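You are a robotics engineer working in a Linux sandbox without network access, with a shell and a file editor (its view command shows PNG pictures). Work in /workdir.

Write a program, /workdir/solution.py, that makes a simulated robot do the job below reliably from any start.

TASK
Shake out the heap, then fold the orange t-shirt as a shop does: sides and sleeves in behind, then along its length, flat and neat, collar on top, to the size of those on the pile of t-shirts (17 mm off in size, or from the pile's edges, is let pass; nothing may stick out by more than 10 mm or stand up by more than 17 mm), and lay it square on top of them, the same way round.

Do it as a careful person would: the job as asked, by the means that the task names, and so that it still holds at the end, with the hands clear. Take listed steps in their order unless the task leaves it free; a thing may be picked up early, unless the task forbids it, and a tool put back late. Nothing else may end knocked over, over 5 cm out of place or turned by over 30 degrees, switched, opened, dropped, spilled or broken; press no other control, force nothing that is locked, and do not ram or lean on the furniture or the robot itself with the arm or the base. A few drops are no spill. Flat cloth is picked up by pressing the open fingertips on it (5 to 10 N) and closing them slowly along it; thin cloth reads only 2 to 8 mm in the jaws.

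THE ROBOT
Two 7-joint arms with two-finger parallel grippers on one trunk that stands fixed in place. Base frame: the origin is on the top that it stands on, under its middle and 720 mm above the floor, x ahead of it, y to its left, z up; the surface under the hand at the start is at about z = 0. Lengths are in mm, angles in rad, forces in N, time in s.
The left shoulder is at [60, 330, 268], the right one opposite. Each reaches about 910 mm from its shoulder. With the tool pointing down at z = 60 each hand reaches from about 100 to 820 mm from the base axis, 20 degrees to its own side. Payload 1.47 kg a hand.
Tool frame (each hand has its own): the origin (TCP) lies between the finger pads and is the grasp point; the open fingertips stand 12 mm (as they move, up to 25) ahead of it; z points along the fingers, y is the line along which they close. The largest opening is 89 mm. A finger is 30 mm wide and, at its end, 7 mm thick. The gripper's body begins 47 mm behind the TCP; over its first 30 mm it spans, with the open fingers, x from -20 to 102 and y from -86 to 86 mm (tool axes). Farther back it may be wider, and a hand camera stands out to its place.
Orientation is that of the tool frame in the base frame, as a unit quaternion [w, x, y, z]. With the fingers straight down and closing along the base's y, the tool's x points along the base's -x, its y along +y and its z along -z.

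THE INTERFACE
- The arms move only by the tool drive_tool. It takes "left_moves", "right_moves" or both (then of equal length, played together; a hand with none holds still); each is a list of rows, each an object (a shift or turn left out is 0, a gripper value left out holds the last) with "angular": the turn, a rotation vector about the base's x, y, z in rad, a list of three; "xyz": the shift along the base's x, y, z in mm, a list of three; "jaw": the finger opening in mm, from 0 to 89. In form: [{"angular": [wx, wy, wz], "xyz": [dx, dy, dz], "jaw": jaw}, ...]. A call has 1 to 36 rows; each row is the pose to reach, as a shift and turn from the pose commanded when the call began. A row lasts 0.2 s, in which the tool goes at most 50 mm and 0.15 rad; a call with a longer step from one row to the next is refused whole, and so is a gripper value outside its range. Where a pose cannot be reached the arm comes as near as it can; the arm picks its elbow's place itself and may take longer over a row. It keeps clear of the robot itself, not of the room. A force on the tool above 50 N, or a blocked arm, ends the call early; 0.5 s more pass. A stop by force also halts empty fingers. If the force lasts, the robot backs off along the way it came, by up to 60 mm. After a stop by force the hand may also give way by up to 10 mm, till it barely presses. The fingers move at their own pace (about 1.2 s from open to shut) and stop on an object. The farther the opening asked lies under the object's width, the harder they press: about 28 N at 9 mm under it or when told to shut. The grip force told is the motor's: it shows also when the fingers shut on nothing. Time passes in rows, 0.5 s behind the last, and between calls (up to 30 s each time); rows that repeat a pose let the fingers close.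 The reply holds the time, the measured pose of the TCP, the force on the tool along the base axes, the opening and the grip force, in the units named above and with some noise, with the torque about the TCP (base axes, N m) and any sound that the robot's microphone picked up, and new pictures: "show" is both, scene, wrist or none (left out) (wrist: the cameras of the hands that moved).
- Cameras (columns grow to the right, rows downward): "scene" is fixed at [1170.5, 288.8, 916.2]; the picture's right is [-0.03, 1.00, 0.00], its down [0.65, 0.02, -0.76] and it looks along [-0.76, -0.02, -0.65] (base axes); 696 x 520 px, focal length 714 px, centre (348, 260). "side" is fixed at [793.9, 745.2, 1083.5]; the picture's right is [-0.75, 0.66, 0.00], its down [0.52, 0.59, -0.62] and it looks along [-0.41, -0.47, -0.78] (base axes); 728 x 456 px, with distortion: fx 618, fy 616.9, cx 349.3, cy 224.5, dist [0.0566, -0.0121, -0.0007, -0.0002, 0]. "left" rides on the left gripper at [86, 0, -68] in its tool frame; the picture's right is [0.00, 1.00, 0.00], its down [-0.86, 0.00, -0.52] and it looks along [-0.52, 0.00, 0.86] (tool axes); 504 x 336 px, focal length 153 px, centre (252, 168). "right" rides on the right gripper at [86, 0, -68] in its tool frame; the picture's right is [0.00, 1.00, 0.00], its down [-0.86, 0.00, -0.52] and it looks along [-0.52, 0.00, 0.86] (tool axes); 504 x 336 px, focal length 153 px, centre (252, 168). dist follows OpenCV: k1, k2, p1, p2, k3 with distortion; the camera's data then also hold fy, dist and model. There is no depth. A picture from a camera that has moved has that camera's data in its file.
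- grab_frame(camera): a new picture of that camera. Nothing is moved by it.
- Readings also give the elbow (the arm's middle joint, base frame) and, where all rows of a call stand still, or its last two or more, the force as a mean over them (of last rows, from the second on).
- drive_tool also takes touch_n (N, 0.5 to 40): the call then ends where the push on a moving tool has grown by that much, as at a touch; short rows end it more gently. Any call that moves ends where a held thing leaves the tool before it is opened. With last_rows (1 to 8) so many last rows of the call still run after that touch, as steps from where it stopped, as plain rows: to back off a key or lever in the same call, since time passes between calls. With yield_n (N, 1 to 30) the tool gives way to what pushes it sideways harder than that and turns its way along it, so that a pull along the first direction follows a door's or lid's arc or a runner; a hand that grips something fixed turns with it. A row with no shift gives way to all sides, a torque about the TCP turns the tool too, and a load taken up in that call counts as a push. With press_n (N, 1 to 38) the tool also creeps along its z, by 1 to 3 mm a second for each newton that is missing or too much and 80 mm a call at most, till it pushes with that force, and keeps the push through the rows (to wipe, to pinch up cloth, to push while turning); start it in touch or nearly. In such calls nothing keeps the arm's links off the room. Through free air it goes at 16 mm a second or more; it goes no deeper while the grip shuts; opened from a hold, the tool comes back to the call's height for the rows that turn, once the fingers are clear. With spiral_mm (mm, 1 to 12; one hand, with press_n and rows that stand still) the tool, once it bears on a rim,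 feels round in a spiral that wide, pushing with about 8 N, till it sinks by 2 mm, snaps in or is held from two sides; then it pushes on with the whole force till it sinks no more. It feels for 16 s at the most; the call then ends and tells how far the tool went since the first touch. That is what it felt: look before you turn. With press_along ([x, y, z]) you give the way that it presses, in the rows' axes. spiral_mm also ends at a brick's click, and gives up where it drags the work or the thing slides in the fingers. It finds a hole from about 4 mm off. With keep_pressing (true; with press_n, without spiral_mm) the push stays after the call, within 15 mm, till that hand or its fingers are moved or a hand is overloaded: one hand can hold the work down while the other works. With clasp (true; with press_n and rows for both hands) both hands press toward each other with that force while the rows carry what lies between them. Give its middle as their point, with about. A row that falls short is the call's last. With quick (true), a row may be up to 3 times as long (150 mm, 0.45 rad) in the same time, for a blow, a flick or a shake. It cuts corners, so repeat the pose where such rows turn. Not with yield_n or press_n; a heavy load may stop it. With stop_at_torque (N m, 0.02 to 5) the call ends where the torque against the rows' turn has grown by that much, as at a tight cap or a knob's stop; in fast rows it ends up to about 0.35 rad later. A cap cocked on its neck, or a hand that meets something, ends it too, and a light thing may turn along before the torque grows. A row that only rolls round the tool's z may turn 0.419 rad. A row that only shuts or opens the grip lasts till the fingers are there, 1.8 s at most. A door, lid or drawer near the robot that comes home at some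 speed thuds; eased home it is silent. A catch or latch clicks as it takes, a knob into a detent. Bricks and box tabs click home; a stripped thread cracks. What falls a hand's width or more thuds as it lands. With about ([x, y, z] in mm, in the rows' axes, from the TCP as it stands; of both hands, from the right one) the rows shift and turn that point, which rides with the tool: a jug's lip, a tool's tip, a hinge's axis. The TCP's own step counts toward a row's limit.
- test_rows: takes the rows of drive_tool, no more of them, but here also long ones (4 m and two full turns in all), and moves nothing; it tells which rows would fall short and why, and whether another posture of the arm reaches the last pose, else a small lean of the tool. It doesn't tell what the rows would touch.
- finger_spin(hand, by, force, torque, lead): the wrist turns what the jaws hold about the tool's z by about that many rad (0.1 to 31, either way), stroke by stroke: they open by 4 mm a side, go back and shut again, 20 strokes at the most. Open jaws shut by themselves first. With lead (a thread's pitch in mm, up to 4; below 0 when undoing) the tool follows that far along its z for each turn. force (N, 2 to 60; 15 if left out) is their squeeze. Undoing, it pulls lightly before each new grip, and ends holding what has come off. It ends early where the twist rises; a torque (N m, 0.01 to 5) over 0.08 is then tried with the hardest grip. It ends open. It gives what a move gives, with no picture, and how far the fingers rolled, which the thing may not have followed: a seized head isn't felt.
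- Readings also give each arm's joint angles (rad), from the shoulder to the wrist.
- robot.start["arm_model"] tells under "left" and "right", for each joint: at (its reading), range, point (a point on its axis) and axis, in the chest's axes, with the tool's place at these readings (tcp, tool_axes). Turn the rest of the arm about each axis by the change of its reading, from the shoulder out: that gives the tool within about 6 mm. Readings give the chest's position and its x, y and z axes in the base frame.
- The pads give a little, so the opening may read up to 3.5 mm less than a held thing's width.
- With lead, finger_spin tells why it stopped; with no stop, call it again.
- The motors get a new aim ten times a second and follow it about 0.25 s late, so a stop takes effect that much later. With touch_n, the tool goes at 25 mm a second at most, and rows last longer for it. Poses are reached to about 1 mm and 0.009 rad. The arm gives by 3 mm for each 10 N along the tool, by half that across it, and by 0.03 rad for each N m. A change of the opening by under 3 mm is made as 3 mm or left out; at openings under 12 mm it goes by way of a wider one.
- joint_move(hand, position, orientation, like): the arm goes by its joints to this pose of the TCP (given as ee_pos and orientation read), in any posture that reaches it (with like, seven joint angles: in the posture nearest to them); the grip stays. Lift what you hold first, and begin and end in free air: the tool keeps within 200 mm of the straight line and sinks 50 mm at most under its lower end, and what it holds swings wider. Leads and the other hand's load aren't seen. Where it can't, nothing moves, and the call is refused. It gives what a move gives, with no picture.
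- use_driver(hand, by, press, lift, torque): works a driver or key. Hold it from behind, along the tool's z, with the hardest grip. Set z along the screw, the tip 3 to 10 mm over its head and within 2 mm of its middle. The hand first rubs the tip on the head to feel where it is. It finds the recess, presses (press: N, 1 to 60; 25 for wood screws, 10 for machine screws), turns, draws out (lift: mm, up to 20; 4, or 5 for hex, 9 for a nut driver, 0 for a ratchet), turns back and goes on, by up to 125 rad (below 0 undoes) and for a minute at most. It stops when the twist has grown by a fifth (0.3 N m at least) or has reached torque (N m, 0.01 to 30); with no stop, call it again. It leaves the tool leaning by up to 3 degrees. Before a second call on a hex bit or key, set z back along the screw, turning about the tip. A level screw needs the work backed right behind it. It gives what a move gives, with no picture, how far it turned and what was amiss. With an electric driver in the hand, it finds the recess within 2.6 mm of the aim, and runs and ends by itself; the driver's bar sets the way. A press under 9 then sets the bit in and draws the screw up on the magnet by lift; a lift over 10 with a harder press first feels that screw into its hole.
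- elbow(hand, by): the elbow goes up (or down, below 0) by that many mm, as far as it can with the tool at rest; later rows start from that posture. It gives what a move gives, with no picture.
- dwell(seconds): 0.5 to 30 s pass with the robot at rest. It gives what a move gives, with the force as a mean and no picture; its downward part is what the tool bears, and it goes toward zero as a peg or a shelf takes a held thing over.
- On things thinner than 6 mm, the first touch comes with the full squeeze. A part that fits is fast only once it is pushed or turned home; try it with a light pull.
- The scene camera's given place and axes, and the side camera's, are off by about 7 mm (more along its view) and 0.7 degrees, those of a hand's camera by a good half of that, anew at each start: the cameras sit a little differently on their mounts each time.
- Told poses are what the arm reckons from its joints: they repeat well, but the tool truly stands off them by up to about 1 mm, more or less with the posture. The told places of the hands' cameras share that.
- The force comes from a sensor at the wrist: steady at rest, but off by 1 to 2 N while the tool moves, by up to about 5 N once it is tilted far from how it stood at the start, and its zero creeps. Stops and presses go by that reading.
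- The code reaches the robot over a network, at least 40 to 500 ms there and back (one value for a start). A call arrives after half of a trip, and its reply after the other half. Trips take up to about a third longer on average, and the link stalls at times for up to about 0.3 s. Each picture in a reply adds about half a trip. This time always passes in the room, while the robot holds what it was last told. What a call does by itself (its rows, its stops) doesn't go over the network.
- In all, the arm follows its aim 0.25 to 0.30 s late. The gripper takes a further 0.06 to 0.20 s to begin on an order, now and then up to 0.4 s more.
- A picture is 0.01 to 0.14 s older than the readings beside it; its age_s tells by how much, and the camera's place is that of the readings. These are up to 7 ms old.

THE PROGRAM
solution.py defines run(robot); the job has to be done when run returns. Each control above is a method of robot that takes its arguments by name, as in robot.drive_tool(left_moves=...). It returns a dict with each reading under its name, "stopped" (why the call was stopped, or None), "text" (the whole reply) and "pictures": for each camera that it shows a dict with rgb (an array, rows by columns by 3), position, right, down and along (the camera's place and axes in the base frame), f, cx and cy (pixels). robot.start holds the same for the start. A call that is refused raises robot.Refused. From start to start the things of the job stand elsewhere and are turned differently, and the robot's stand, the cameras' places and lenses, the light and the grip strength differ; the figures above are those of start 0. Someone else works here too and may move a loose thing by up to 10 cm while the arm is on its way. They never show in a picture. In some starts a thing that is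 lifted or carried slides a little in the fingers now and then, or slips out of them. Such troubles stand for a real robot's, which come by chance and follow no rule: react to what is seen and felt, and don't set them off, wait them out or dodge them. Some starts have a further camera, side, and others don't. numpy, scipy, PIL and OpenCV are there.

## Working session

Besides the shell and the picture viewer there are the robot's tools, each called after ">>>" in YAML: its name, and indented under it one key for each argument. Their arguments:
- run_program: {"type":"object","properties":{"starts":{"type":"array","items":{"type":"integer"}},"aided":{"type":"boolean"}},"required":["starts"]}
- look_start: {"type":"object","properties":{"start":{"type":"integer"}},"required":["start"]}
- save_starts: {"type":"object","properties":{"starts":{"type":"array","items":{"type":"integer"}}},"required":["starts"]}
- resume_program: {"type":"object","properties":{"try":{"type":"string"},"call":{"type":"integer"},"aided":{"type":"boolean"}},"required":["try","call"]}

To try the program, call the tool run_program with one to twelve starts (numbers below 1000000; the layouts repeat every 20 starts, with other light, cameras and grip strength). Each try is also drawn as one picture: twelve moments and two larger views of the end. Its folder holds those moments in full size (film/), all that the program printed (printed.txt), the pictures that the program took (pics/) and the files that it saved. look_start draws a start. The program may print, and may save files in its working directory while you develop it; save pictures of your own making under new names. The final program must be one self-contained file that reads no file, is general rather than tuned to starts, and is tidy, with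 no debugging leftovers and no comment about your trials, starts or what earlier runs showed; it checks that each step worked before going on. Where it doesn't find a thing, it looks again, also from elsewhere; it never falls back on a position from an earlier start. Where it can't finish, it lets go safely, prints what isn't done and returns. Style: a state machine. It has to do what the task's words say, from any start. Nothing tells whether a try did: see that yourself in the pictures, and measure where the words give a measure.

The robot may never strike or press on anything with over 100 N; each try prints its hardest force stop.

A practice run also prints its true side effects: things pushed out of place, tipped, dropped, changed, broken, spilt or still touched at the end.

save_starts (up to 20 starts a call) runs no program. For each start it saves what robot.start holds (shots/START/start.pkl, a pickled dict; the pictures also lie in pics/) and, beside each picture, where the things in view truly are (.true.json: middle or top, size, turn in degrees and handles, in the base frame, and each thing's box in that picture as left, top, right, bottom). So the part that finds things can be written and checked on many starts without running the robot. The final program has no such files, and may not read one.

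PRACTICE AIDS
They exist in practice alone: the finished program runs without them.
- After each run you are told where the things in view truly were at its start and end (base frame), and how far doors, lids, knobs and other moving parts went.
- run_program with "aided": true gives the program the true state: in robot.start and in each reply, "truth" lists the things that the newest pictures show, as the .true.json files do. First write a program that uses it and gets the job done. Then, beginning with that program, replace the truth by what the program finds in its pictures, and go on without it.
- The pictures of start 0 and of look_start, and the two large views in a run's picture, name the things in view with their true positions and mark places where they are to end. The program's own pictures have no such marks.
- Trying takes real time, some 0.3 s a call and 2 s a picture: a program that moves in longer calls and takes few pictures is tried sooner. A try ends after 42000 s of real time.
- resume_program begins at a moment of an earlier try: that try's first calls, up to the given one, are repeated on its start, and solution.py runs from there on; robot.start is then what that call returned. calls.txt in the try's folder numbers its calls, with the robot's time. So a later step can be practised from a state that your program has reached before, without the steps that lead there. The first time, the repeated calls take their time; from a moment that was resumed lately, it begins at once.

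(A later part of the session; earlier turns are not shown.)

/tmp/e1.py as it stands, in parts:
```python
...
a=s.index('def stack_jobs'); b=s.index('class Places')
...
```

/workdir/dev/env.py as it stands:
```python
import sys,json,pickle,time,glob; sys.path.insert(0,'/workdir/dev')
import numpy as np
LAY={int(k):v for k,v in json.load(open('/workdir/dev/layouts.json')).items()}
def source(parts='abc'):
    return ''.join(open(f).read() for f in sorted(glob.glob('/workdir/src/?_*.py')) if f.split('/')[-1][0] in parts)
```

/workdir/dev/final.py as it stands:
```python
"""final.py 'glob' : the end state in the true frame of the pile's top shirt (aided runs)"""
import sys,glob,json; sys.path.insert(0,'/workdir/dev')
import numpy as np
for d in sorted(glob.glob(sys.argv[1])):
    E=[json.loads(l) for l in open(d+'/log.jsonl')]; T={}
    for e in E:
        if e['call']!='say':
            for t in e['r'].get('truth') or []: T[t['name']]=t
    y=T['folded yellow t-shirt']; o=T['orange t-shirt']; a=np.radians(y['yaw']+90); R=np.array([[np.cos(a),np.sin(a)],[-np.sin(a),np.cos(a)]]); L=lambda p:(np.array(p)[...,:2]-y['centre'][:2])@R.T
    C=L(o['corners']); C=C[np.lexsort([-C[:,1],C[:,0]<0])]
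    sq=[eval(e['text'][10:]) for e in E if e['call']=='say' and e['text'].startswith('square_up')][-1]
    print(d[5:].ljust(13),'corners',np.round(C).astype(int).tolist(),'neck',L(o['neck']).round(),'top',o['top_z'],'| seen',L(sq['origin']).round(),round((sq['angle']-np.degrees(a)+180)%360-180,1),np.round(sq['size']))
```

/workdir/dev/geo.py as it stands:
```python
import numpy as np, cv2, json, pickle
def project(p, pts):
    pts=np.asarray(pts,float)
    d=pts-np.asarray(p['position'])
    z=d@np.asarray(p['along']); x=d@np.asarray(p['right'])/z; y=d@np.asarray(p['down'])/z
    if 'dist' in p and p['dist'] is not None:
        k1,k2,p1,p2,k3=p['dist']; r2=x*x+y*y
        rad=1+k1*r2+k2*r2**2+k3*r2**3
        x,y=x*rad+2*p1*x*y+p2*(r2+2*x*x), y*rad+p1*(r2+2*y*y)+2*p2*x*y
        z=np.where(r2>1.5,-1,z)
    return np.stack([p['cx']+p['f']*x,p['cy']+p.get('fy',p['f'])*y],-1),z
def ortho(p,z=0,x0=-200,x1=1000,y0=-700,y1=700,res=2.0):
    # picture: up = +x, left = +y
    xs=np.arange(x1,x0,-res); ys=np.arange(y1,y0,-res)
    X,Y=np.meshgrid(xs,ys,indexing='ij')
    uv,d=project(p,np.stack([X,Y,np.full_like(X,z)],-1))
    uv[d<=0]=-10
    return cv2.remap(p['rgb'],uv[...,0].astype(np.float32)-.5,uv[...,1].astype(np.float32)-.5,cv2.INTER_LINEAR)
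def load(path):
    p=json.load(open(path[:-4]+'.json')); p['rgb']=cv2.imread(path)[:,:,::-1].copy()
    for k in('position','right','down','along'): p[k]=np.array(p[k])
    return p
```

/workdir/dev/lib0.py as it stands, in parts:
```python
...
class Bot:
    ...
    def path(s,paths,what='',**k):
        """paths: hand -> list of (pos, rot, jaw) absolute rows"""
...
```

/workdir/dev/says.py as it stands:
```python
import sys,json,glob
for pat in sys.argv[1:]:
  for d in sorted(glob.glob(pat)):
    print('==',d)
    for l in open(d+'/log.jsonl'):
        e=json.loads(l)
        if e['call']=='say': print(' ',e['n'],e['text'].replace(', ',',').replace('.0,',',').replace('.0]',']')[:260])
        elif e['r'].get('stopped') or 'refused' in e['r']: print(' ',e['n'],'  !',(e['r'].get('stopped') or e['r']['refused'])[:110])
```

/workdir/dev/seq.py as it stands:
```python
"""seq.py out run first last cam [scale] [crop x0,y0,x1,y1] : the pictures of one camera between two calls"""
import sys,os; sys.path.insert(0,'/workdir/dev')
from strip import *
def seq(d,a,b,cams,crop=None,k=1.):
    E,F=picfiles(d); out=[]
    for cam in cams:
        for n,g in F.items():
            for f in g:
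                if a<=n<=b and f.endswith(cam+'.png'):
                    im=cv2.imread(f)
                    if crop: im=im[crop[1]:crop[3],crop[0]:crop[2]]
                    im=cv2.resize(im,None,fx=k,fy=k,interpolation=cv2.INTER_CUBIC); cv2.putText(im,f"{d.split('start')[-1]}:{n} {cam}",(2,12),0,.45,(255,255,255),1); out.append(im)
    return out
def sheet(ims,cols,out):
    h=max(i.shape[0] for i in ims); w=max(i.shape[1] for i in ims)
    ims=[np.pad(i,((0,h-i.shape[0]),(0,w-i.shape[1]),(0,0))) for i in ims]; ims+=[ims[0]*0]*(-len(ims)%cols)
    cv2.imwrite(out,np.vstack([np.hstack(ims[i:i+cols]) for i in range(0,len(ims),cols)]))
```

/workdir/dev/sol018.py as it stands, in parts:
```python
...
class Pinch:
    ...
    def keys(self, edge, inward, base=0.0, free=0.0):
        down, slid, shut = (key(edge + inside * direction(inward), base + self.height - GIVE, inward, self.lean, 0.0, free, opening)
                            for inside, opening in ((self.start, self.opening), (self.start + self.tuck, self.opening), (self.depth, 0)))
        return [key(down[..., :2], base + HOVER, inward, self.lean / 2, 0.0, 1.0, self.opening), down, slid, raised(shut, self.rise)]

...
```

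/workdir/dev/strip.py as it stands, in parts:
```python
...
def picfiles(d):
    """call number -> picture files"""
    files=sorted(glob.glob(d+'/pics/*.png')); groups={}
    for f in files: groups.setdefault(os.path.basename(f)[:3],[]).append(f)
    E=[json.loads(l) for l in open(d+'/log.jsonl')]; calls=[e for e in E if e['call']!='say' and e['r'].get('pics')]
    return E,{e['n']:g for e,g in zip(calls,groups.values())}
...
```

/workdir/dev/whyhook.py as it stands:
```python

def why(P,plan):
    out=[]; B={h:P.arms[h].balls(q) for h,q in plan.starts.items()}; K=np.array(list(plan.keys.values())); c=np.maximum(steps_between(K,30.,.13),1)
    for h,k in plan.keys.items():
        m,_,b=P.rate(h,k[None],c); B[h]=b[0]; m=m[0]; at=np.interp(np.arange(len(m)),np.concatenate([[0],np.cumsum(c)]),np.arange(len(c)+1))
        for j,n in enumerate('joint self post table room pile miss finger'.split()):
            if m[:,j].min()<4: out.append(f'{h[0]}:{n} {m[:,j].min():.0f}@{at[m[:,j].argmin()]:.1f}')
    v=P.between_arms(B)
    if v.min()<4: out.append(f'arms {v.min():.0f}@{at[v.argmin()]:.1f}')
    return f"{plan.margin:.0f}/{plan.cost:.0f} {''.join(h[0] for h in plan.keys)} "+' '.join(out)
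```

```bash
cd /workdir && cat dev/chl.py | head -70; cat dev/strip.py | head -40; ls runs/018_start146/pics | head -50
```

```text
exec(open('/workdir/dev/replay.py').read())
RoomP=Room
exec(open('/workdir/dev/study.py').read().split("exec(source('abc'))")[1].split('W,L,FW')[0]); RoomT=Room; Room=RoomP
def setup(s):
    if isinstance(s,str):
        R=Run(s); P=R.P; room=P.room; V=[v for h,v in R.V][::-1]; p=find_shirt(V,room.table,R.pile,[400,0],600,step=3.); pts=room.chart.points
        room.find_clutter(V,room.chart.grown(p.covers(pts),50)|(R.pile.distance(pts)<50)|(P.foot_distance(pts)<50)); return P
    l=LAY[s]; P=Planner(pickle.load(open(f'shots/{s}/start.pkl','rb'))); P.room=RoomT(l); P.room.clutter_distance=lambda p:500+0*p[...,0]
    P.pile=Box(np.array(l['pile'])*1.,np.radians(l['pyaw']+90),np.array([235.,198]),42)
    P.room.table=Box(P.room.F.world([-600,-400]),l['ang'],np.array([1200,800.])); P.room.rack=Box(P.room.F.world([-531-400+25,357]),l['ang'],np.array([800,714.])); return P
def chain(P,F):
    pl=Places(P); t=time.time(); F=Body(F.origin,F.angle,318,432)
    for side in SIDES:
        G=[(np.array([a,side*159.]),np.array([c,side*d])) for a in(30,55,85,120) for c,d in((325,215),(305,205),(345,200))]
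        p,n=P.best_of_many([flap_tracks(F,g) for g in G],np.array([.15*(g[0][0]-30)+.6*(215-abs(g[1][1])) for g in G])); print('   side',side,n,why(P,p))
    d,p=pl.plan_length_fold(F,grid([0.],[66.,-66])); print('   half',d,why(P,p))
    jobs,c=pl._after_folding(F,432,d); p,n=P.best_plan(jobs,orders=[HANDS]); print('   stack',round(c),why(P,p),np.round([k[-4,4] for k in p.keys.values()],2),f'{time.time()-t:.0f}s',flush=True)
from seq import sheet
SH=np.array([[0,159],[255,159],[262,185],[322,225],[400,160],[440,50],[426,0]]); SH=np.vstack([SH,(SH*[1,-1])[::-1]])
def draw(P,Fs,tag):
    im=np.full((400,400,3),255,'u1'); h=lambda p:np.round(np.stack([(500-np.asarray(p)[...,1])/2.5,(850-np.asarray(p)[...,0])/2.5],-1)).astype('i4')
    cv2.fillPoly(im,[h(P.room.table.corners())],(190,230,190))
    if hasattr(P.room,'rack'): cv2.fillPoly(im,[h(P.room.rack.corners())],(120,120,160))
    cv2.fillPoly(im,[h(Box(P.pile.origin,P.pile.angle,np.array([229.,189])).corners())],(0,220,240)); cv2.line(im,tuple(h(P.pile.origin)),tuple(h(P.pile.world([114,0]))),(0,0,0),1)
    for c,r in(((60,330),66),((60,-330),66),((5,0),50)): cv2.circle(im,tuple(h(np.array(c))),int(r/2.5),(90,90,90),-1)
    for F,col in zip(Fs,((0,0,255),(255,0,0))): cv2.polylines(im,[h(F.world(SH))],True,col,1)
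    cv2.putText(im,tag,(2,12),0,.45,(0,0,0),1); return im
"""strip.py out.png size res first run... : overhead view at each LOOK"""
import sys,glob,json,os; sys.path.insert(0,'/workdir/dev')
import numpy as np,cv2
from geo import project
def picfiles(d):
    """call number -> picture files"""
    files=sorted(glob.glob(d+'/pics/*.png')); groups={}
    for f in files: groups.setdefault(os.path.basename(f)[:3],[]).append(f)
    E=[json.loads(l) for l in open(d+'/log.jsonl')]; calls=[e for e in E if e['call']!='say' and e['r'].get('pics')]
    return E,{e['n']:g for e,g in zip(calls,groups.values())}
def load(f):
    p=json.load(open(f[:-4]+'.json')); p['rgb']=cv2.imread(f); return p
def top(p,c,size,res,z=3,ang=0):
    t=(np.arange(int(size/res))+.5)*res-size/2; A,B=np.meshgrid(-t,-t,indexing='ij'); ca,sa=np.cos(ang),np.sin(ang)
    uv,zz=project(p,np.stack([c[0]+A*ca-B*sa,c[1]+A*sa+B*ca,np.full(A.shape,z)],-1)); uv=(uv-.5).astype('f')
    return cv2.remap(p['rgb'],uv,None,cv2.INTER_CUBIC)
def looks(d):
    E,F=picfiles(d); out=[]; state=''
    for e in E:
        if e['call']=='say' and e['text'].startswith('STATE'): state=e['text'].split()[1]
        if e['call']=='say' and e['text'].startswith('LOOK'):
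            z=np.load(f"{d}/patch{e['n']:03d}.npz"); out.append((e['n'],state,F[e['n']-1][0],z['outline'],float(z['z'])))
    return out
if __name__=='__main__':
    out,size,res,sel=sys.argv[1],float(sys.argv[2]),float(sys.argv[3]),eval('np.s_['+sys.argv[4]+']'); rows=[]
    for d in sys.argv[5:]:
        row=[]
        for n,state,f,o,z in looks(d)[sel]:
            c=(o.min(0)+o.max(0))/2; im=top(load(f),c,size,res,z)
            if os.environ.get('OUT'): cv2.polylines(im,[np.round(((c-o)[:,::-1]+size/2)/res).astype('i4')],True,(255,255,0),1)
            cv2.putText(im,f"{d.split('start')[-1]}:{n} {state}",(2,12),0,.45,(255,255,255),1); row.append(im)
        if row: rows.append(row)
    if os.environ.get('COLS'):
        k=int(os.environ['COLS']); a=sum(rows,[]); rows=[a[i:i+k] for i in range(0,len(a),k)]
    w=max(map(len,rows)); cv2.imwrite(out,np.vstack([np.hstack(r+[r[0]*0]*(w-len(r))) for r in rows]))
000_left.json
000_left.png
000_right.json
000_right.png
000_scene.json
000_scene.png
000_side.json
000_side.png
006_left.json
006_left.png
007_right.json
007_right.png
011_left.json
011_left.png
012_right.json
012_right.png
016_left.json
016_left.png
017_right.json
017_right.png
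020_left.json
020_left.png
021_right.json
021_right.png
024_left.json
024_left.png
025_right.json
025_right.png
029_right.json
029_right.png
030_left.json
030_left.png
035_left.json
035_left.png
036_right.json
036_right.png
042_left.json
042_left.png
043_right.json
043_right.png
056_left.json
056_left.png
057_right.json
057_right.png
061_left.json
061_left.png
062_right.json
062_right.png
066_left.json
066_left.png
```

View /workdir/runs/018_start146/film.png

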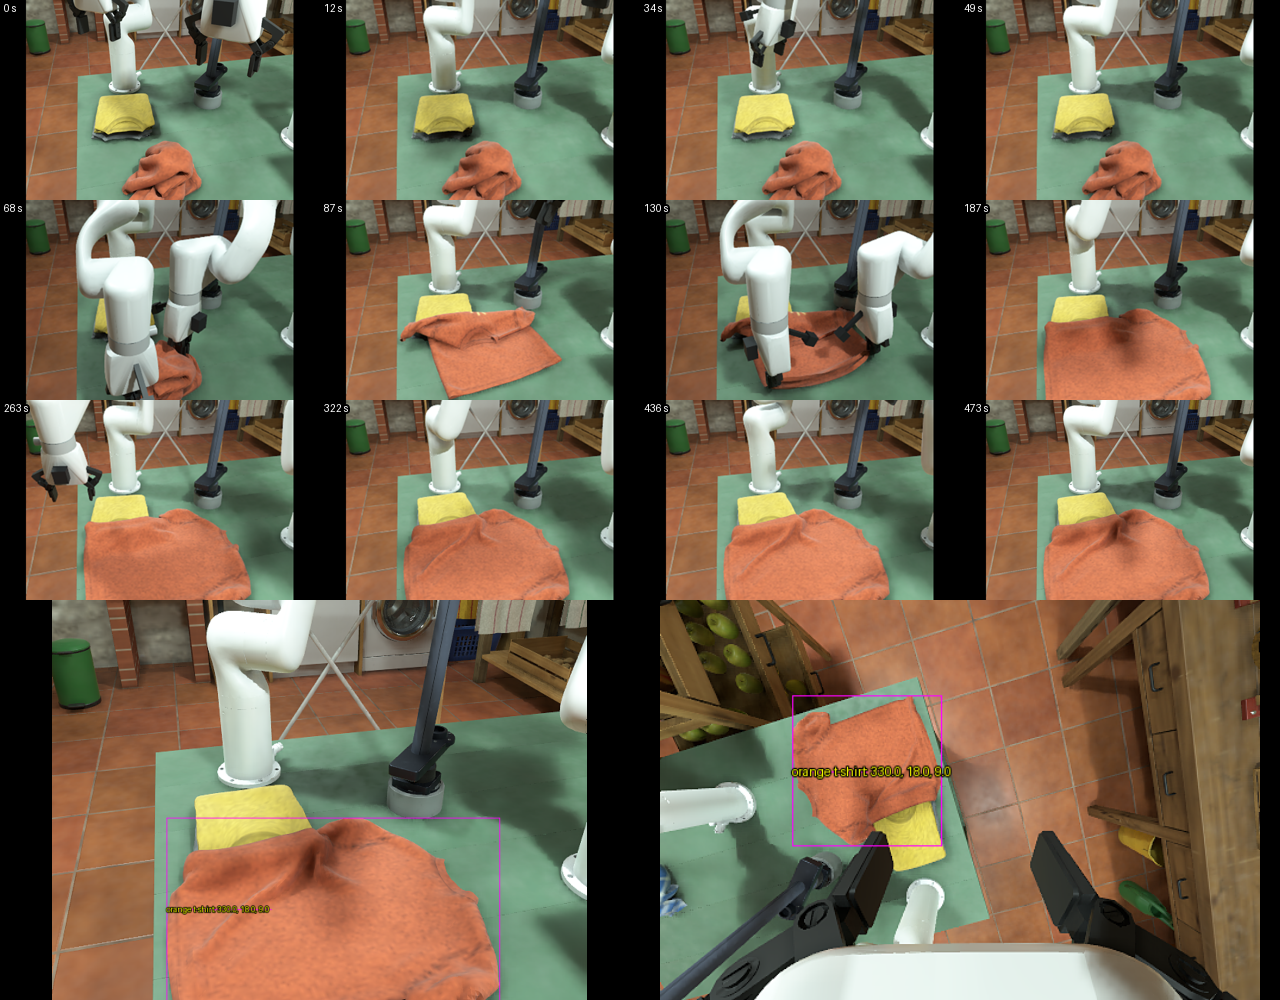

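```bash
cd /workdir && for s in 140 141 142 144 147 148 150 152 157 158; do python3 dev/says.py runs/018_start$s | awk '/STATE stack/{f=1} f' | grep -v "STATE\|LOOK" | cut -c1-190 | sed "s/^/$s /" | grep "PLAN\|JAWS\|RELEASE\|!" ; done; python3 dev/final.py 'runs/018_*' | cut -c1-200
```

```text
140   200 PLAN 6/7 lr  from [[318,274],[355,133]] to [[355,-82],[500,-100]] lean/pitch [[-0.19,-0.61,0.01,-0.15],[-0.25,0.14,0.08,0.43]]
140   207 JAWS [7.6,7.2]
140   210 RELEASE jaws [7.6,7.2]
141   115 PLAN 10/9 lr  from [[467,64],[383,-43]] to [[163,-123],[232,-240]] lean/pitch [[0.19,0.44,-0.16,0.29],[0.28,0.11,-0.42,-0.67]]
141   122 JAWS [7.6,7.2]
141   126 RELEASE jaws [6.8,6.8]
142   119 PLAN 10/6 lr  from [[469,-92],[343,-125]] to [[732,-64],[602,-64]] lean/pitch [[0.25,-0.23,-0.31,-0.11],[-0.25,-0.23,0.21,-0.44]]
142   126   ! stopped in row 4 (left hand): the force on the tool changed by as much as was asked; the commanded pose now li
142   127 JAWS [7.1,7.1]
142   130 RELEASE jaws [7.1,7.1]
144   117 PLAN 4/5 lr  from [[435,143],[358,18]] to [[121,-131],[253,-195]] lean/pitch [[0.24,0.21,0.13,0.29],[0.26,-0.13,0.11,-0.55]]
144   124 JAWS [8.1,7.3]
144   127 RELEASE jaws [7.6,6.5]
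147   116 PLAN 11/1 lr  from [[463,-130],[346,-184]] to [[699,-39],[580,-88]] lean/pitch [[0.27,-0.29,-0.15,-0.15],[0.28,0.23,-0.21,0.38]]
147   123   ! stopped in row 4 (right hand): the force on the tool changed by as much as was asked; the commanded pose now l
147   124 JAWS [6.9,7.1]
147   127 RELEASE jaws [6.9,6.9]
148   115 PLAN 9/9 lr  from [[408,82],[361,-31]] to [[198,-240],[318,-262]] lean/pitch [[0.32,0.46,-0.03,-0.1],[-0.13,0.3,-0.13,0.61]]
148   122 JAWS [7.9,6.7]
148   126 RELEASE jaws [7.7,6.5]
150   117 PLAN 11/5 lr  from [[348,117],[311,-7]] to [[185,-203],[270,-300]] lean/pitch [[0.24,0.39,0.19,0.11],[0.28,-0.05,0.14,-0.64]]
150   124 JAWS [7.6,8]
150   127 RELEASE jaws [6.7,7.6]
152   116 PLAN 5/8 lr  from [[316,171],[299,51]] to [[181,-133],[222,-247]] lean/pitch [[0.23,0.39,-0.13,0.21],[0.31,-0.05,0.31,-0.75]]
152   123 JAWS [7.9,7.2]
152   126 RELEASE jaws [7.6,6.8]
157   116 PLAN -7/14 lr l:post -7@9.0 r:room 3@10.0 r:pile -6@3.0 r:finger -2@1.0 arms 2@5.1 from [[370,74],[306,-30]] to [[108,-180],[217,-237]] lean/pitch [[0.29,0.59,0.34,-0.23],[-0.15,0.27,0
157   124 JAWS [7,6.2]
157   128 RELEASE jaws [6.2,5.9]
158   120 PLAN 13/2 lr  from [[380,97],[391,-29]] to [[278,-242],[378,-319]] lean/pitch [[0.25,0.2,-0.1,0.25],[0.27,-0.28,-0.11,-0.26]]
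158   128 JAWS [8,6.8]
158   131 RELEASE jaws [7.6,6.8]
018_start140  corners [[103, 93], [96, -87], [-96, 94], [-104, -86]] neck [112.  -5.] top 84.0 | seen [3. 6.] -2.4 [226. 193.]
018_start141  corners [[113, 93], [105, -80], [-99, 88], [-116, -77]] neck [114.   1.] top 83.0 | seen [-4.  6.] -2.3 [236. 180.]
018_start142  corners [[101, 92], [94, -103], [-99, 84], [-105, -85]] neck [111.  -7.] top 78.0 | seen [ 3. -9.] -4.0 [227. 204.]
018_start144  corners [[92, 106], [115, -71], [-112, 82], [-107, -86]] neck [115.  23.] top 78.0 | seen [-1.  4.] 2.9 [232. 186.]
018_start146  corners [[384, 227], [16, 200], [70, -107], [374, -134]] neck [189. 270.] top 49.0 | seen [-2. -2.] -7.2 [216. 177.]
018_start147  corners [[108, 82], [98, -106], [-102, 80], [-103, -82]] neck [107.  -9.] top 82.0 | seen [ 1. -6.] -2.7 [217. 188.]
018_start148  corners [[88, 119], [113, -53], [-106, 82], [-108, -75]] neck [112.  36.] top 83.0 | seen [-5. 19.] 9.1 [230. 184.]
018_start150  corners [[102, 98], [95, -77], [-109, 85], [-122, -78]] neck [105.  -1.] top 77.0 | seen [-4.  6.] 1.2 [228. 186.]
018_start152  corners [[102, 72], [92, -102], [-104, 77], [-122, -79]] neck [103. -25.] top 80.0 | seen [-5. -4.] -2.2 [227. 180.]
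018_start153  corners [[184, 626], [197, 435], [23, 412], [-11, 608]] neck [ 76. 629.] top 42.0 | seen [ 97. 525.] 96.4 [227. 194.]
018_start157  corners [[103, 98], [100, -38], [-123, 76], [-98, -70]] neck [99. 42.] top 85.0 | seen [-7. 29.] 9.0 [223. 174.]
018_start158  corners [[111, 88], [106, -87], [-114, 82], [-106, -90]] neck [114.   8.] top 80.0 | seen [-1. -1.] 1.4 [235. 184.]
```

```bash
cd /workdir && python3 dev/strip.py view/a.png 440 1.45 -4: runs/018_start148 runs/018_start157 runs/018_start144 runs/018_start142; cat dev/xtra.py | head -90
```

```text
def falls_short(self, keys):
    """Asks the robot whether it could follow these tracks from where it is; its objection, if it has one."""
    tracks = np.array(list(keys.values()))
    counts = np.maximum(steps_between(tracks, 110.0, 0.5), 1)
    rows = {}
    for hand, own in zip(keys, subdivide(tracks, counts)[:, 1:37]):
        origin, facing = self.pose(hand)
        rows[hand + "_moves"] = [{"xyz": (position - origin).tolist(), "angular": rotation_vectors(turn @ facing.T).tolist(),
                                  "jaw": float(jaw)} for position, turn, jaw in zip(*tool_poses(self.planner.arms[hand], own), own[:, 7])]
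    try:
        text = self.robot.test_rows(**rows)["text"]
    except self.robot.Refused:
        return None
    return text if "would fall short" in text else None

def sidestep(self, hand, mm=90.0):
    """One more view of the same, from a little to that side on which there is most room."""
    arm, (position, turn) = self.planner.arms[hand], self.hands.pose(hand)
    shifts = at_height(mm * direction(heading(turn[:, 1]) + np.array([0, 1, 0.25, 0.75, -0.25, -0.75]) * np.pi), 0)
    postures, miss = arm.step(np.tile(self.hands.joints(hand), (len(shifts), 1)), position + shifts, turn, 6)
    margins, balls = self.planner.clearance(hand, postures)
    idle = other_hand(hand)
    gaps = self.planner.between_arms({hand: balls, idle: self.planner.arms[idle].balls(self.hands.joints(idle))})
    best = np.argmax(np.min([margins.min(-1), gaps, COMFORT - 10 * np.floor(miss)], 0))
    self.hands.drive({hand: [{"xyz": (shifts[best] * share).tolist()} for share in (0.5, 1, 1, 1)]})
    return self.snap(hand)

Hands.falls_short=falls_short; Eyes.sidestep=sidestep
```

View /workdir/view/a.png

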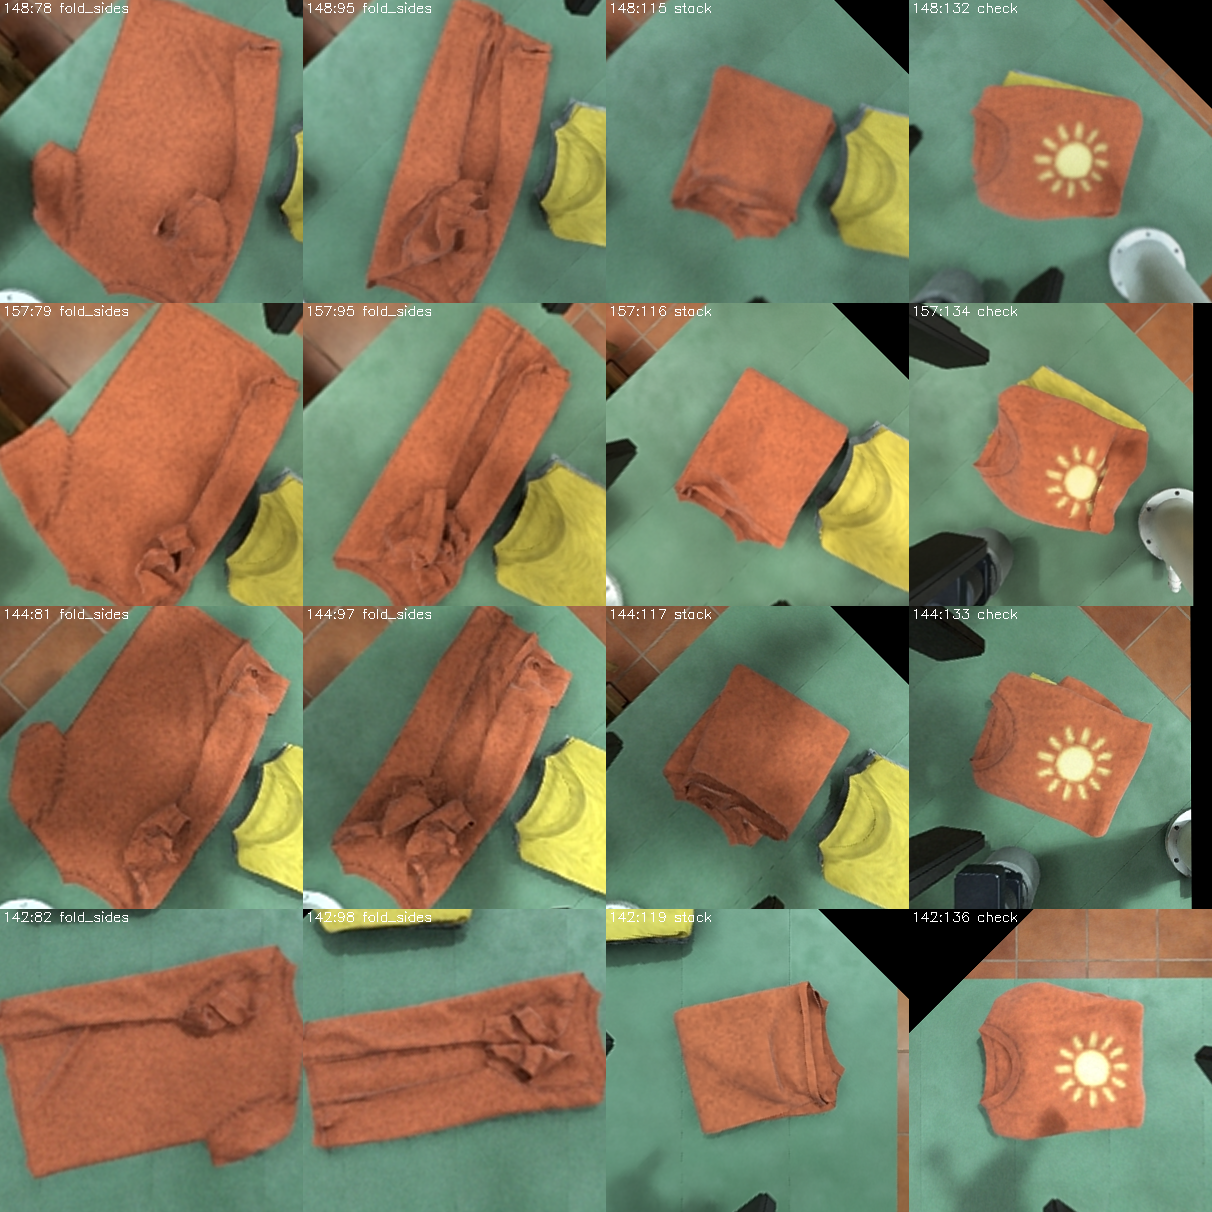

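```bash
cd /workdir && cat dev/final.py; cat dev/replay.py | head -50; python3 - <<'E'
import json
E=[json.loads(l) for l in open('runs/018_start148/log.jsonl')]
for e in E:
    if 115<=e['n']<=127:
        print(e['n'],e['call'],e.get('text','')[:150],{k:(len(v) if isinstance(v,list) else v) for k,v in e.get('args',{}).items()},list(e.get('r',{}).keys())[:3])
E
```

```text
"""final.py 'glob' : the end state in the true frame of the pile's top shirt (aided runs)"""
import sys,glob,json; sys.path.insert(0,'/workdir/dev')
import numpy as np
for d in sorted(glob.glob(sys.argv[1])):
    E=[json.loads(l) for l in open(d+'/log.jsonl')]; T={}
    for e in E:
        if e['call']!='say':
            for t in e['r'].get('truth') or []: T[t['name']]=t
    y=T['folded yellow t-shirt']; o=T['orange t-shirt']; a=np.radians(y['yaw']+90); R=np.array([[np.cos(a),np.sin(a)],[-np.sin(a),np.cos(a)]]); L=lambda p:(np.array(p)[...,:2]-y['centre'][:2])@R.T
    C=L(o['corners']); C=C[np.lexsort([-C[:,1],C[:,0]<0])]
    sq=[eval(e['text'][10:]) for e in E if e['call']=='say' and e['text'].startswith('square_up')][-1]
    print(d[5:].ljust(13),'corners',np.round(C).astype(int).tolist(),'neck',L(o['neck']).round(),'top',o['top_z'],'| seen',L(sq['origin']).round(),round((sq['angle']-np.degrees(a)+180)%360-180,1),np.round(sq['size']))
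"""rebuilds the planner of a run from its pictures"""
import sys; sys.path.insert(0,'/workdir/dev')
from env import *; exec(source('abcdefgh'))
exec(open('/workdir/dev/whyhook.py').read())
import strip
def view_of(f):
    p=strip.load(f); p['rgb']=p['rgb'][...,::-1]; return f.split('_')[-1][:-4],View(p)
def patch_of(f):
    o=np.load(f)['outline']; ch=Chart(o.mean(0),480,1.5); m=cv2.fillPoly(np.zeros(ch.points.shape[:2],'u1'),[np.round((o-ch.corner)/1.5).astype('i4')],1)
    p=ch.blob(m); p.print_mask=m*0>0; return p
class Run:
    def __init__(s,d):
        s.d=d; s.E,s.F=strip.picfiles(d); s.P=Planner(s.E[0]['r']); s.V=[view_of(g[0]) for n,g in list(s.F.items())[1:9]]
        s.P.room=Room(s.V); b=[eval(t[10:]) for n,t in s.said('square_up')][1]
        s.pile=Box(np.array(b['origin']),np.radians(b['angle']),np.array(b['size']),42.); s.P.pile=Box(s.pile.origin,s.pile.angle,s.pile.size+20,42.)
    def said(s,w): return [(e['n'],e['text']) for e in s.E if e['call']=='say' and e['text'].startswith(w)]
    def joints(s,n):
        r=[e['r'] for e in s.E if e['call']!='say' and e['n']<=n and 'left_joint angles' in e['r']][-1]
        return {h:np.array(r[h+'_joint angles']) for h in HANDS}
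    def patch(s,n): return patch_of(f'{s.d}/patch{n:03d}.npz')
    def frame(s,w,i=-1):
        n,t=s.said(w)[i]; b=eval(t[len(w)+1:]); return n,Body(np.array(b['origin']),np.radians(b['angle']),b['width'],b['reach'])
115 grab_frame  {'camera': 'right'} ['stopped', 'text', 'taken']
115 say TRUE z10 [[278, 17, 9], [289, -17, 4], [179, 7, 25], [201, -26, 13], [299, -42, 2]] top 42.0 open 0.26 {} []
115 say LOOK area 37586 print 0 {} []
115 say square_up {'origin': [310.1, 56.2], 'angle': 157.4, 'size': [221.4, 178.3], 'top': 0.0} {} []
115 say PLAN 9/9 lr  from [[408.0, 82.0], [361.0, -31.0]] to [[198.0, -240.0], [318.0, -262.0]] lean/pitch [[0.32, 0.46, -0.03, -0.1], [-0.13, 0.3, -0.13, 0.6 {} []
116 joint_move  {'hand': 'left', 'position': 3, 'like': 7, 'orientation': 4} ['stopped', 'text', 't']
117 joint_move  {'hand': 'right', 'position': 3, 'like': 7, 'orientation': 4} ['stopped', 'text', 't']
118 grab_frame  {'camera': 'left'} ['stopped', 'text', 'taken']
119 grab_frame  {'camera': 'right'} ['stopped', 'text', 'taken']
120 drive_tool  {'left_moves': 9, 'right_moves': 9} ['stopped', 'text', 't']
121 drive_tool  {'left_moves': 3, 'right_moves': 3, 'press_n': 7.0, 'press_along': 3} ['stopped', 'text', 't']
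122 drive_tool  {'left_moves': 10, 'right_moves': 10, 'touch_n': 22} ['stopped', 'text', 't']
122 say JAWS [7.9, 6.7] {} []
123 grab_frame  {'camera': 'left'} ['stopped', 'text', 'taken']
124 grab_frame  {'camera': 'right'} ['stopped', 'text', 'taken']
125 drive_tool  {'left_moves': 36, 'right_moves': 36, 'show': 'both'} ['stopped', 'text', 't']
126 drive_tool  {'left_moves': 2, 'right_moves': 2, 'show': 'both'} ['stopped', 'text', 't']
126 say RELEASE jaws [7.7, 6.5] {} []
127 drive_tool  {'left_moves': 11, 'right_moves': 11} ['stopped', 'text', 't']
127 say STATE check t 341.5 real 5308 {} []
```

```bash
cd /workdir && cat > dev/stk.py <<'E'
"""the stacking carry of aided runs, in the pile's frame"""
import sys,glob,json; import numpy as np
from scipy.spatial.transform import Rotation as Ro
np.set_printoptions(precision=2,suppress=True,linewidth=200)
def load(d):
    E=[json.loads(l) for l in open(d+'/log.jsonl')]; T={}
    for e in E:
        if e['call']!='say':
            for t in e['r'].get('truth') or []: T[t['name']]=t
    y=T['folded yellow t-shirt']; o=T['orange t-shirt']; a=np.radians(y['yaw']+90); R=np.array([[np.cos(a),np.sin(a),0],[-np.sin(a),np.cos(a),0],[0,0,1]]); c=np.r_[y['centre'][:2],0]
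    i0=[i for i,e in enumerate(E) if e['call']=='say' and e['text'].startswith('JAWS')][-1]; i1=[i for i,e in enumerate(E) if e['call']=='say' and e['text'].startswith('RELEASE')][-1]
    if not any(e['call']=='say' and e['text'].startswith('STATE check') for e in E[i0:]): return None
    prev=[e for e in E[:i0] if e['call']=='drive_tool'][-1]['r']; P={h:[] for h in('left','right')}
    def pose(r,h):
        w,x,y_,z=r[h+'_orientation']; return np.array(r[h+'_ee_pos']),Ro.from_quat([x,y_,z,w]).as_matrix()
    for h in P: P[h].append(pose(prev,h))
    for e in E[i0:i1]:
        if e['call']!='drive_tool': continue
        for h in P:
            p,M=pose(prev,h)
            P[h]+=[(p+r.get('xyz',0),Ro.from_rotvec(r.get('angular',[0,0,0])).as_matrix()@M) for r in e['args'][h+'_moves']]
        prev=e['r']
    P={h:(np.array([R@(p-c) for p,M in v]),np.array([R@M for p,M in v])) for h,v in P.items()}
    C=(np.array(o['corners'])-c)@R.T; C=C[np.lexsort([-C[:,1],C[:,0]<0])]
    return P,C,R@(np.array(o['neck'])-c)
def describe(P,i):
    tips={h:p[i]+25*M[i][:,2] for h,(p,M) in P.items()}; l,r=sorted(P,key=lambda h:-(P[h][0][-1][1])); a=tips[l]-tips[r]; u=np.r_[a[:2],0]/np.linalg.norm(a[:2]); f=np.array([u[1],-u[0],0]); out=[]
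    for h in(l,r):
        M=P[h][1][i]; z=M[:,2]; y=M[:,1]*np.sign(M[:,1]@f+1e-9); out+=[np.arctan2(y@u,y@f),np.arctan2(z@f,-z[2]),np.arctan2(z@u,-z[2])]
    return (tips[l]+tips[r])/2,np.linalg.norm(a[:2]),a[2],np.arctan2(f[1],f[0]),np.array(out)
if __name__=='__main__':
  for g in sys.argv[1:]:
    for d in sorted(glob.glob(g)):
        r=load(d)
        if r is None: continue
        P,C,neck=r; n=len(P['left'][0]); D=[describe(P,i) for i in range(n)]
        k=[i for i in range(n) if D[i][0][2]>240][-1]
        print(d[5:].ljust(13),f'neck {neck[1]:4.0f} {neck[0]:4.0f} foldmid {C[2:,1].mean():3.0f} len {C[0,0]-C[2,0]:.0f} {C[1,0]-C[3,0]:.0f} turn {-D[0][3]:5.2f} dz {D[0][2]:4.1f} {D[k][2]:4.1f} {D[-1][2]:4.1f} take',D[0][4],'touch',D[k][4],'end',D[-1][4])
E
python3 dev/stk.py 'runs/017_*' 'runs/018_*' | sort -k3 -n | cut -c1-230
```

```text
018_start152  neck  -25  103 foldmid  -1 len 206 215 turn  0.53 dz  6.9 -5.7 -7.5 take [-0.19 -0.3  -0.36 -0.31 -0.29  0.15] touch [-0.05 -0.04 -0.16  0.03  0.16  0.51] end [ 0.05  0.13 -0.21 -0.12 -0.52  0.8 ]
017_start127  neck  -13  102 foldmid  -6 len 200 210 turn  0.32 dz -3.1  1.6  4.2 take [-0.45 -0.34 -0.33  0.17 -0.28  0.53] touch [-0.17  0.12 -0.38 -0.18 -0.17  0.27] end [ 0.01  0.24 -0.36 -0.09 -0.34  0.04]
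017_start75   neck  -11  112 foldmid   0 len 198 209 turn  0.83 dz  1.3 -2.9 -6.2 take [-0.08 -0.28 -0.26 -0.04 -0.25  0.22] touch [-0.06  0.01 -0.18 -0.03  0.15  0.32] end [ 0.35 -0.18  0.02 -0.06 -0.    0.58]
018_start147  neck   -9  107 foldmid  -1 len 209 201 turn -0.09 dz -3.6  0.7  4.5 take [ 0.13 -0.26 -0.14 -0.03 -0.25  0.32] touch [-0.02  0.08 -0.29  0.03 -0.13  0.23] end [-0.09  0.17 -0.41  0.13 -0.21 -0.09]
017_start69   neck   -7  100 foldmid  -6 len 201 213 turn  1.36 dz  2.5  2.8 -2.2 take [-0.1  -0.26 -0.2  -0.1  -0.27  0.05] touch [ 0.21 -0.15 -0.63 -0.2   0.33  0.33] end [-0.26 -0.3  -0.45  0.04 -0.04  0.82]
018_start142  neck   -7  111 foldmid  -1 len 200 199 turn -0.23 dz  0.7  3.2  1.3 take [-0.1  -0.27 -0.22 -0.03 -0.24  0.25] touch [ 0.06  0.47 -0.62  0.02  0.46 -0.34] end [ 0.02  0.21 -0.45  0.15 -0.05 -0.4 ]
018_start140  neck   -5  112 foldmid   4 len 199 200 turn  1.23 dz  7.8  3.4 -4.4 take [-0.38 -0.39 -0.48 -0.02 -0.25  0.16] touch [-0.04  0.13 -0.4  -0.05  0.04  0.2 ] end [-0.42 -0.05 -0.14  0.1   0.03  0.44]
017_start122  neck   -4  109 foldmid  -2 len 208 190 turn -0.22 dz -0.9  5.3  0.9 take [-0.15 -0.28 -0.18 -0.05 -0.23  0.34] touch [ 0.04  0.1  -0.55 -0.02 -0.15 -0.14] end [ 0.37  0.3  -0.47 -0.16 -0.37 -0.23]
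017_start46   neck   -4  100 foldmid  -4 len 214 207 turn  1.29 dz  1.0 -1.8  1.7 take [ 0.03 -0.26 -0.18  0.   -0.26 -0.07] touch [ 0.   -0.43 -0.02  0.12  0.01  0.32] end [-0.57 -0.33 -0.27 -0.04 -0.51 -0.17]
018_start150  neck   -1  105 foldmid   4 len 211 216 turn  1.04 dz  6.6 -2.9 -6.8 take [-0.14 -0.3  -0.38 -0.15 -0.27  0.1 ] touch [-0.02 -0.03 -0.18  0.04 -0.04  0.38] end [ 0.18 -0.17 -0.15  0.09 -0.19  0.64]
018_start141  neck    1  114 foldmid   5 len 212 221 turn  1.25 dz  3.9 -8.0 -3.6 take [-0.33 -0.33 -0.38 -0.2  -0.3  -0.05] touch [-0.04 -0.21 -0.12  0.59 -0.74  0.4 ] end [ 0.02  0.16 -0.3   0.23 -0.28  0.78]
017_start34   neck    5   99 foldmid   8 len 201 202 turn  1.45 dz  0.2  1.5 -8.1 take [ 0.2  -0.25 -0.28  0.37 -0.22  0.11] touch [-0.35  0.36 -0.38 -0.3   0.21  0.19] end [-0.53 -0.13  0.08  0.27 -0.36  0.62]
018_start158  neck    8  114 foldmid  -4 len 225 212 turn  0.79 dz -0.2  0.4 -0.1 take [-0.   -0.25 -0.21 -0.02 -0.27  0.31] touch [ 0.    0.02 -0.28  0.    0.    0.25] end [ 0.    0.1  -0.25 -0.02  0.11  0.26]
017_start71   neck   11  113 foldmid   1 len 209 226 turn  0.76 dz  1.9 -6.2 -6.7 take [-0.12 -0.25 -0.14 -0.15 -0.28  0.03] touch [-0.01 -0.05 -0.14 -0.09  0.3   0.49] end [-0.09 -0.14 -0.24  0.31 -0.55  0.69]
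017_start45   neck   12  115 foldmid   1 len 207 212 turn  0.84 dz -3.0  0.1 -0.1 take [-0.4  -0.18 -0.01 -0.03 -0.25  0.31] touch [-0.07 -0.   -0.24 -0.06  0.    0.24] end [ 0.07  0.12 -0.23  0.05  0.09  0.24]
017_start56   neck   13  112 foldmid   1 len 217 208 turn  0.89 dz  0.6 -0.6 -2.8 take [-0.02 -0.26 -0.26  0.03 -0.26  0.25] touch [ 0.01  0.01 -0.27  0.01 -0.08  0.28] end [ 0.5  -0.42  0.06  0.09 -0.08  0.59]
017_start59   neck   15  111 foldmid   3 len 198 214 turn  0.92 dz -1.5 -2.1 -4.8 take [-0.06 -0.27 -0.22 -0.01 -0.25  0.25] touch [-0.02 -0.01 -0.21  0.02  0.02  0.35] end [-0.04 -0.09 -0.22 -0.02 -0.11  0.56]
018_start144  neck   23  115 foldmid  -2 len 204 221 turn  1.68 dz  0.9 -5.3 -3.4 take [-0.14 -0.27 -0.18 -0.07 -0.26  0.15] touch [-0.18  0.1  -0.01 -0.06  0.11  0.37] end [-0.07 -0.15 -0.28  0.05 -0.13  0.55]
017_start57   neck   25  104 foldmid   6 len 207 217 turn  1.84 dz  5.4 -3.8 -3.4 take [-0.12 -0.28 -0.38  0.11 -0.24  0.03] touch [ 0.    0.03 -0.15 -0.01  0.16  0.36] end [ 0.5  -0.38  0.03 -0.13 -0.09  0.56]
017_start23   neck   29  135 foldmid   9 len 227 209 turn  1.44 dz -7.0 -0.3 -0.0 take [-0.11 -0.28 -0.32  0.29 -0.19  0.07] touch [-0.04 -0.01 -0.21 -0.05  0.11  0.18] end [ 0.05  0.11 -0.2   0.03  0.09  0.2 ]
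018_start148  neck   36  112 foldmid   3 len 195 221 turn  1.75 dz  2.9 -9.4 -6.1 take [ 0.26 -0.18 -0.54  0.42 -0.25  0.22] touch [-0.52 -0.22  0.08  0.27 -0.58  0.65] end [-0.33  0.06  0.08 -0.17 -0.    0.62]
018_start157  neck   42   99 foldmid   3 len 226 198 turn  1.62 dz  4.6 -5.4 -6.3 take [ 0.11 -0.21 -0.6   0.37 -0.23  0.2 ] touch [ 0.38 -0.66 -0.12  0.58 -0.6   0.58] end [ 0.43 -0.4   0.08 -0.35  0.17  0.84]
```

```bash
cd /workdir && cat > /tmp/k2.py <<'E'
import sys; sys.path.insert(0,'dev')
from stk import *
for g in sys.argv[1:]:
    for d in sorted(glob.glob(g)):
        r=load(d)
        if r is None: continue
        P,C,neck=r; n=len(P['left'][0]); D=[describe(P,i) for i in range(n)]; M=np.array([x[0] for x in D])
        top=M[:,2].argmax(); k=top+np.argmax(np.linalg.norm(np.diff(M[top:],axis=0)[:,1:2],axis=1)<1.0)
        print(d[5:].ljust(13),f'neck {neck[1]:4.0f} turn {-D[0][3]:5.2f} start',M[0].round(),'top',M[top].round(),'begin',M[k].round(),'rows',top,k-top,n-k,'v',(M[k]-M[k-1]).round(),f'w {D[k][3]-D[k-1][3]:.2f}',f'dz {D[k][2]:.0f}')
E
python3 /tmp/k2.py 'runs/017_*' 'runs/018_*' | sort -k3 -n | cut -c1-230
```

```text
018_start152  neck  -25 turn  0.53 start [128. 240.  24.] top [ 20.  99. 310.] begin [122.   4. 244.] rows 17 5 15 v [ 20. -19. -13.] w 0.05 dz -6
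017_start127  neck  -13 turn  0.32 start [171. 274.  28.] top [ 38. 105. 304.] begin [136.   5. 240.] rows 14 5 16 v [ 19. -20. -13.] w 0.03 dz 2
017_start75   neck  -11 turn  0.83 start [218. 104.  22.] top [ 55.  60. 315.] begin [123.   5. 250.] rows 14 4 17 v [ 17. -14. -16.] w 0.10 dz -3
018_start147  neck   -9 turn -0.09 start [-88. 254.  24.] top [-58.  82. 300.] begin [117.   3. 237.] rows 14 7 15 v [ 25. -11.  -9.] w -0.00 dz 1
017_start69   neck   -7 turn  1.36 start [250. -31.  22.] top [ 82.  19. 301.] begin [119.   0. 241.] rows 14 9 18 v [ 4. -2. -7.] w 0.07 dz 3
018_start142  neck   -7 turn -0.23 start [-114.  263.   24.] top [-64.  83. 307.] begin [125.   4. 248.] rows 15 7 15 v [ 27. -11.  -9.] w -0.02 dz 3
018_start140  neck   -5 turn  1.23 start [208. 120.  26.] top [ 65.  71. 304.] begin [122.   2. 239.] rows 17 5 15 v [ 11. -14. -13.] w 0.12 dz 3
017_start122  neck   -4 turn -0.22 start [-192.  256.   25.] top [-90.  82. 308.] begin [124.   5. 244.] rows 15 8 16 v [ 27. -10.  -8.] w -0.02 dz 5
017_start46   neck   -4 turn  1.29 start [226.  75.  22.] top [ 69.  57. 308.] begin [122.   6. 243.] rows 13 6 19 v [  9.  -8. -10.] w 0.11 dz -2
018_start150  neck   -1 turn  1.04 start [201. 156.  24.] top [ 56.  81. 307.] begin [121.   4. 242.] rows 13 5 15 v [ 13. -15. -13.] w 0.10 dz -3
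018_start141  neck    1 turn  1.25 start [211.  38.  24.] top [ 66.  44. 312.] begin [124.   5. 250.] rows 14 7 17 v [ 8. -6. -9.] w 0.08 dz -8
017_start34   neck    5 turn  1.45 start [205.  70.  24.] top [ 74.  55. 305.] begin [137.   3. 240.] rows 14 7 18 v [ 9. -7. -9.] w 0.10 dz 1
018_start158  neck    8 turn  0.79 start [190. 158.  24.] top [ 43.  76. 318.] begin [127.   4. 252.] rows 14 5 16 v [ 17. -14. -13.] w 0.08 dz 0
017_start71   neck   11 turn  0.76 start [225. 157.  21.] top [ 60.  76. 319.] begin [139.   3. 252.] rows 15 5 19 v [ 16. -15. -13.] w 0.07 dz -6
017_start45   neck   12 turn  0.84 start [226.  83.  23.] top [ 66.  54. 307.] begin [138.   7. 243.] rows 13 5 16 v [ 15.  -9. -13.] w 0.08 dz 0
017_start56   neck   13 turn  0.89 start [288.  58.  24.] top [ 79.  44. 305.] begin [119.   3. 241.] rows 13 4 18 v [ 10. -10. -16.] w 0.12 dz -1
017_start59   neck   15 turn  0.92 start [201. 152.  23.] top [ 57.  78. 308.] begin [136.   7. 244.] rows 14 5 16 v [ 16. -14. -13.] w 0.09 dz -2
018_start144  neck   23 turn  1.68 start [226. -86.  22.] top [ 84.   3. 312.] begin [ 84.   3. 312.] rows 14 0 22 v [-20.  -1.  20.] w 0.10 dz -4
017_start57   neck   25 turn  1.84 start [251. -59.  23.] top [ 94.  10. 301.] begin [ 94.  10. 301.] rows 14 0 26 v [-20.  -2.  17.] w 0.09 dz -2
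017_start23   neck   29 turn  1.44 start [219.  21.  29.] top [ 87.  39. 308.] begin [150.   3. 244.] rows 13 6 16 v [ 10.  -6. -11.] w 0.11 dz -0
018_start148  neck   36 turn  1.75 start [215. -63.  26.] top [ 81.  12. 310.] begin [ 81.  12. 310.] rows 13 0 26 v [-19.  -2.  20.] w 0.10 dz -7
018_start157  neck   42 turn  1.62 start [208. -41.  27.] top [ 76.  19. 311.] begin [124.   6. 247.] rows 19 11 16 v [ 4. -1. -5.] w 0.07 dz -5
```

```bash
cd /workdir && cat > /tmp/k3.py <<'E'
import sys; sys.path.insert(0,'dev')
import strip,cv2,numpy as np
rows=[]
for d in sys.argv[1:]:
    E,F=strip.picfiles(d); n=[e['n'] for e in E if e['call']=='say' and e['text'].startswith('JAWS')][-1]
    e=[e for e in E if e['call']=='drive_tool' and e['n']>n and e['n'] in F][0]
    ims=[cv2.resize(cv2.imread(f),(504,336)) for f in F[e['n']] if 'side' not in f][:3]
    cv2.putText(ims[0],d[5:],(2,14),0,.5,(255,255,255),1); rows.append(np.hstack(ims+[ims[0]*0]*(3-len(ims))))
cv2.imwrite('view/a.png',np.vstack(rows))
E
python3 /tmp/k3.py runs/018_start157 runs/018_start148 runs/017_start69 runs/018_start141
```

```text
(no output)
```

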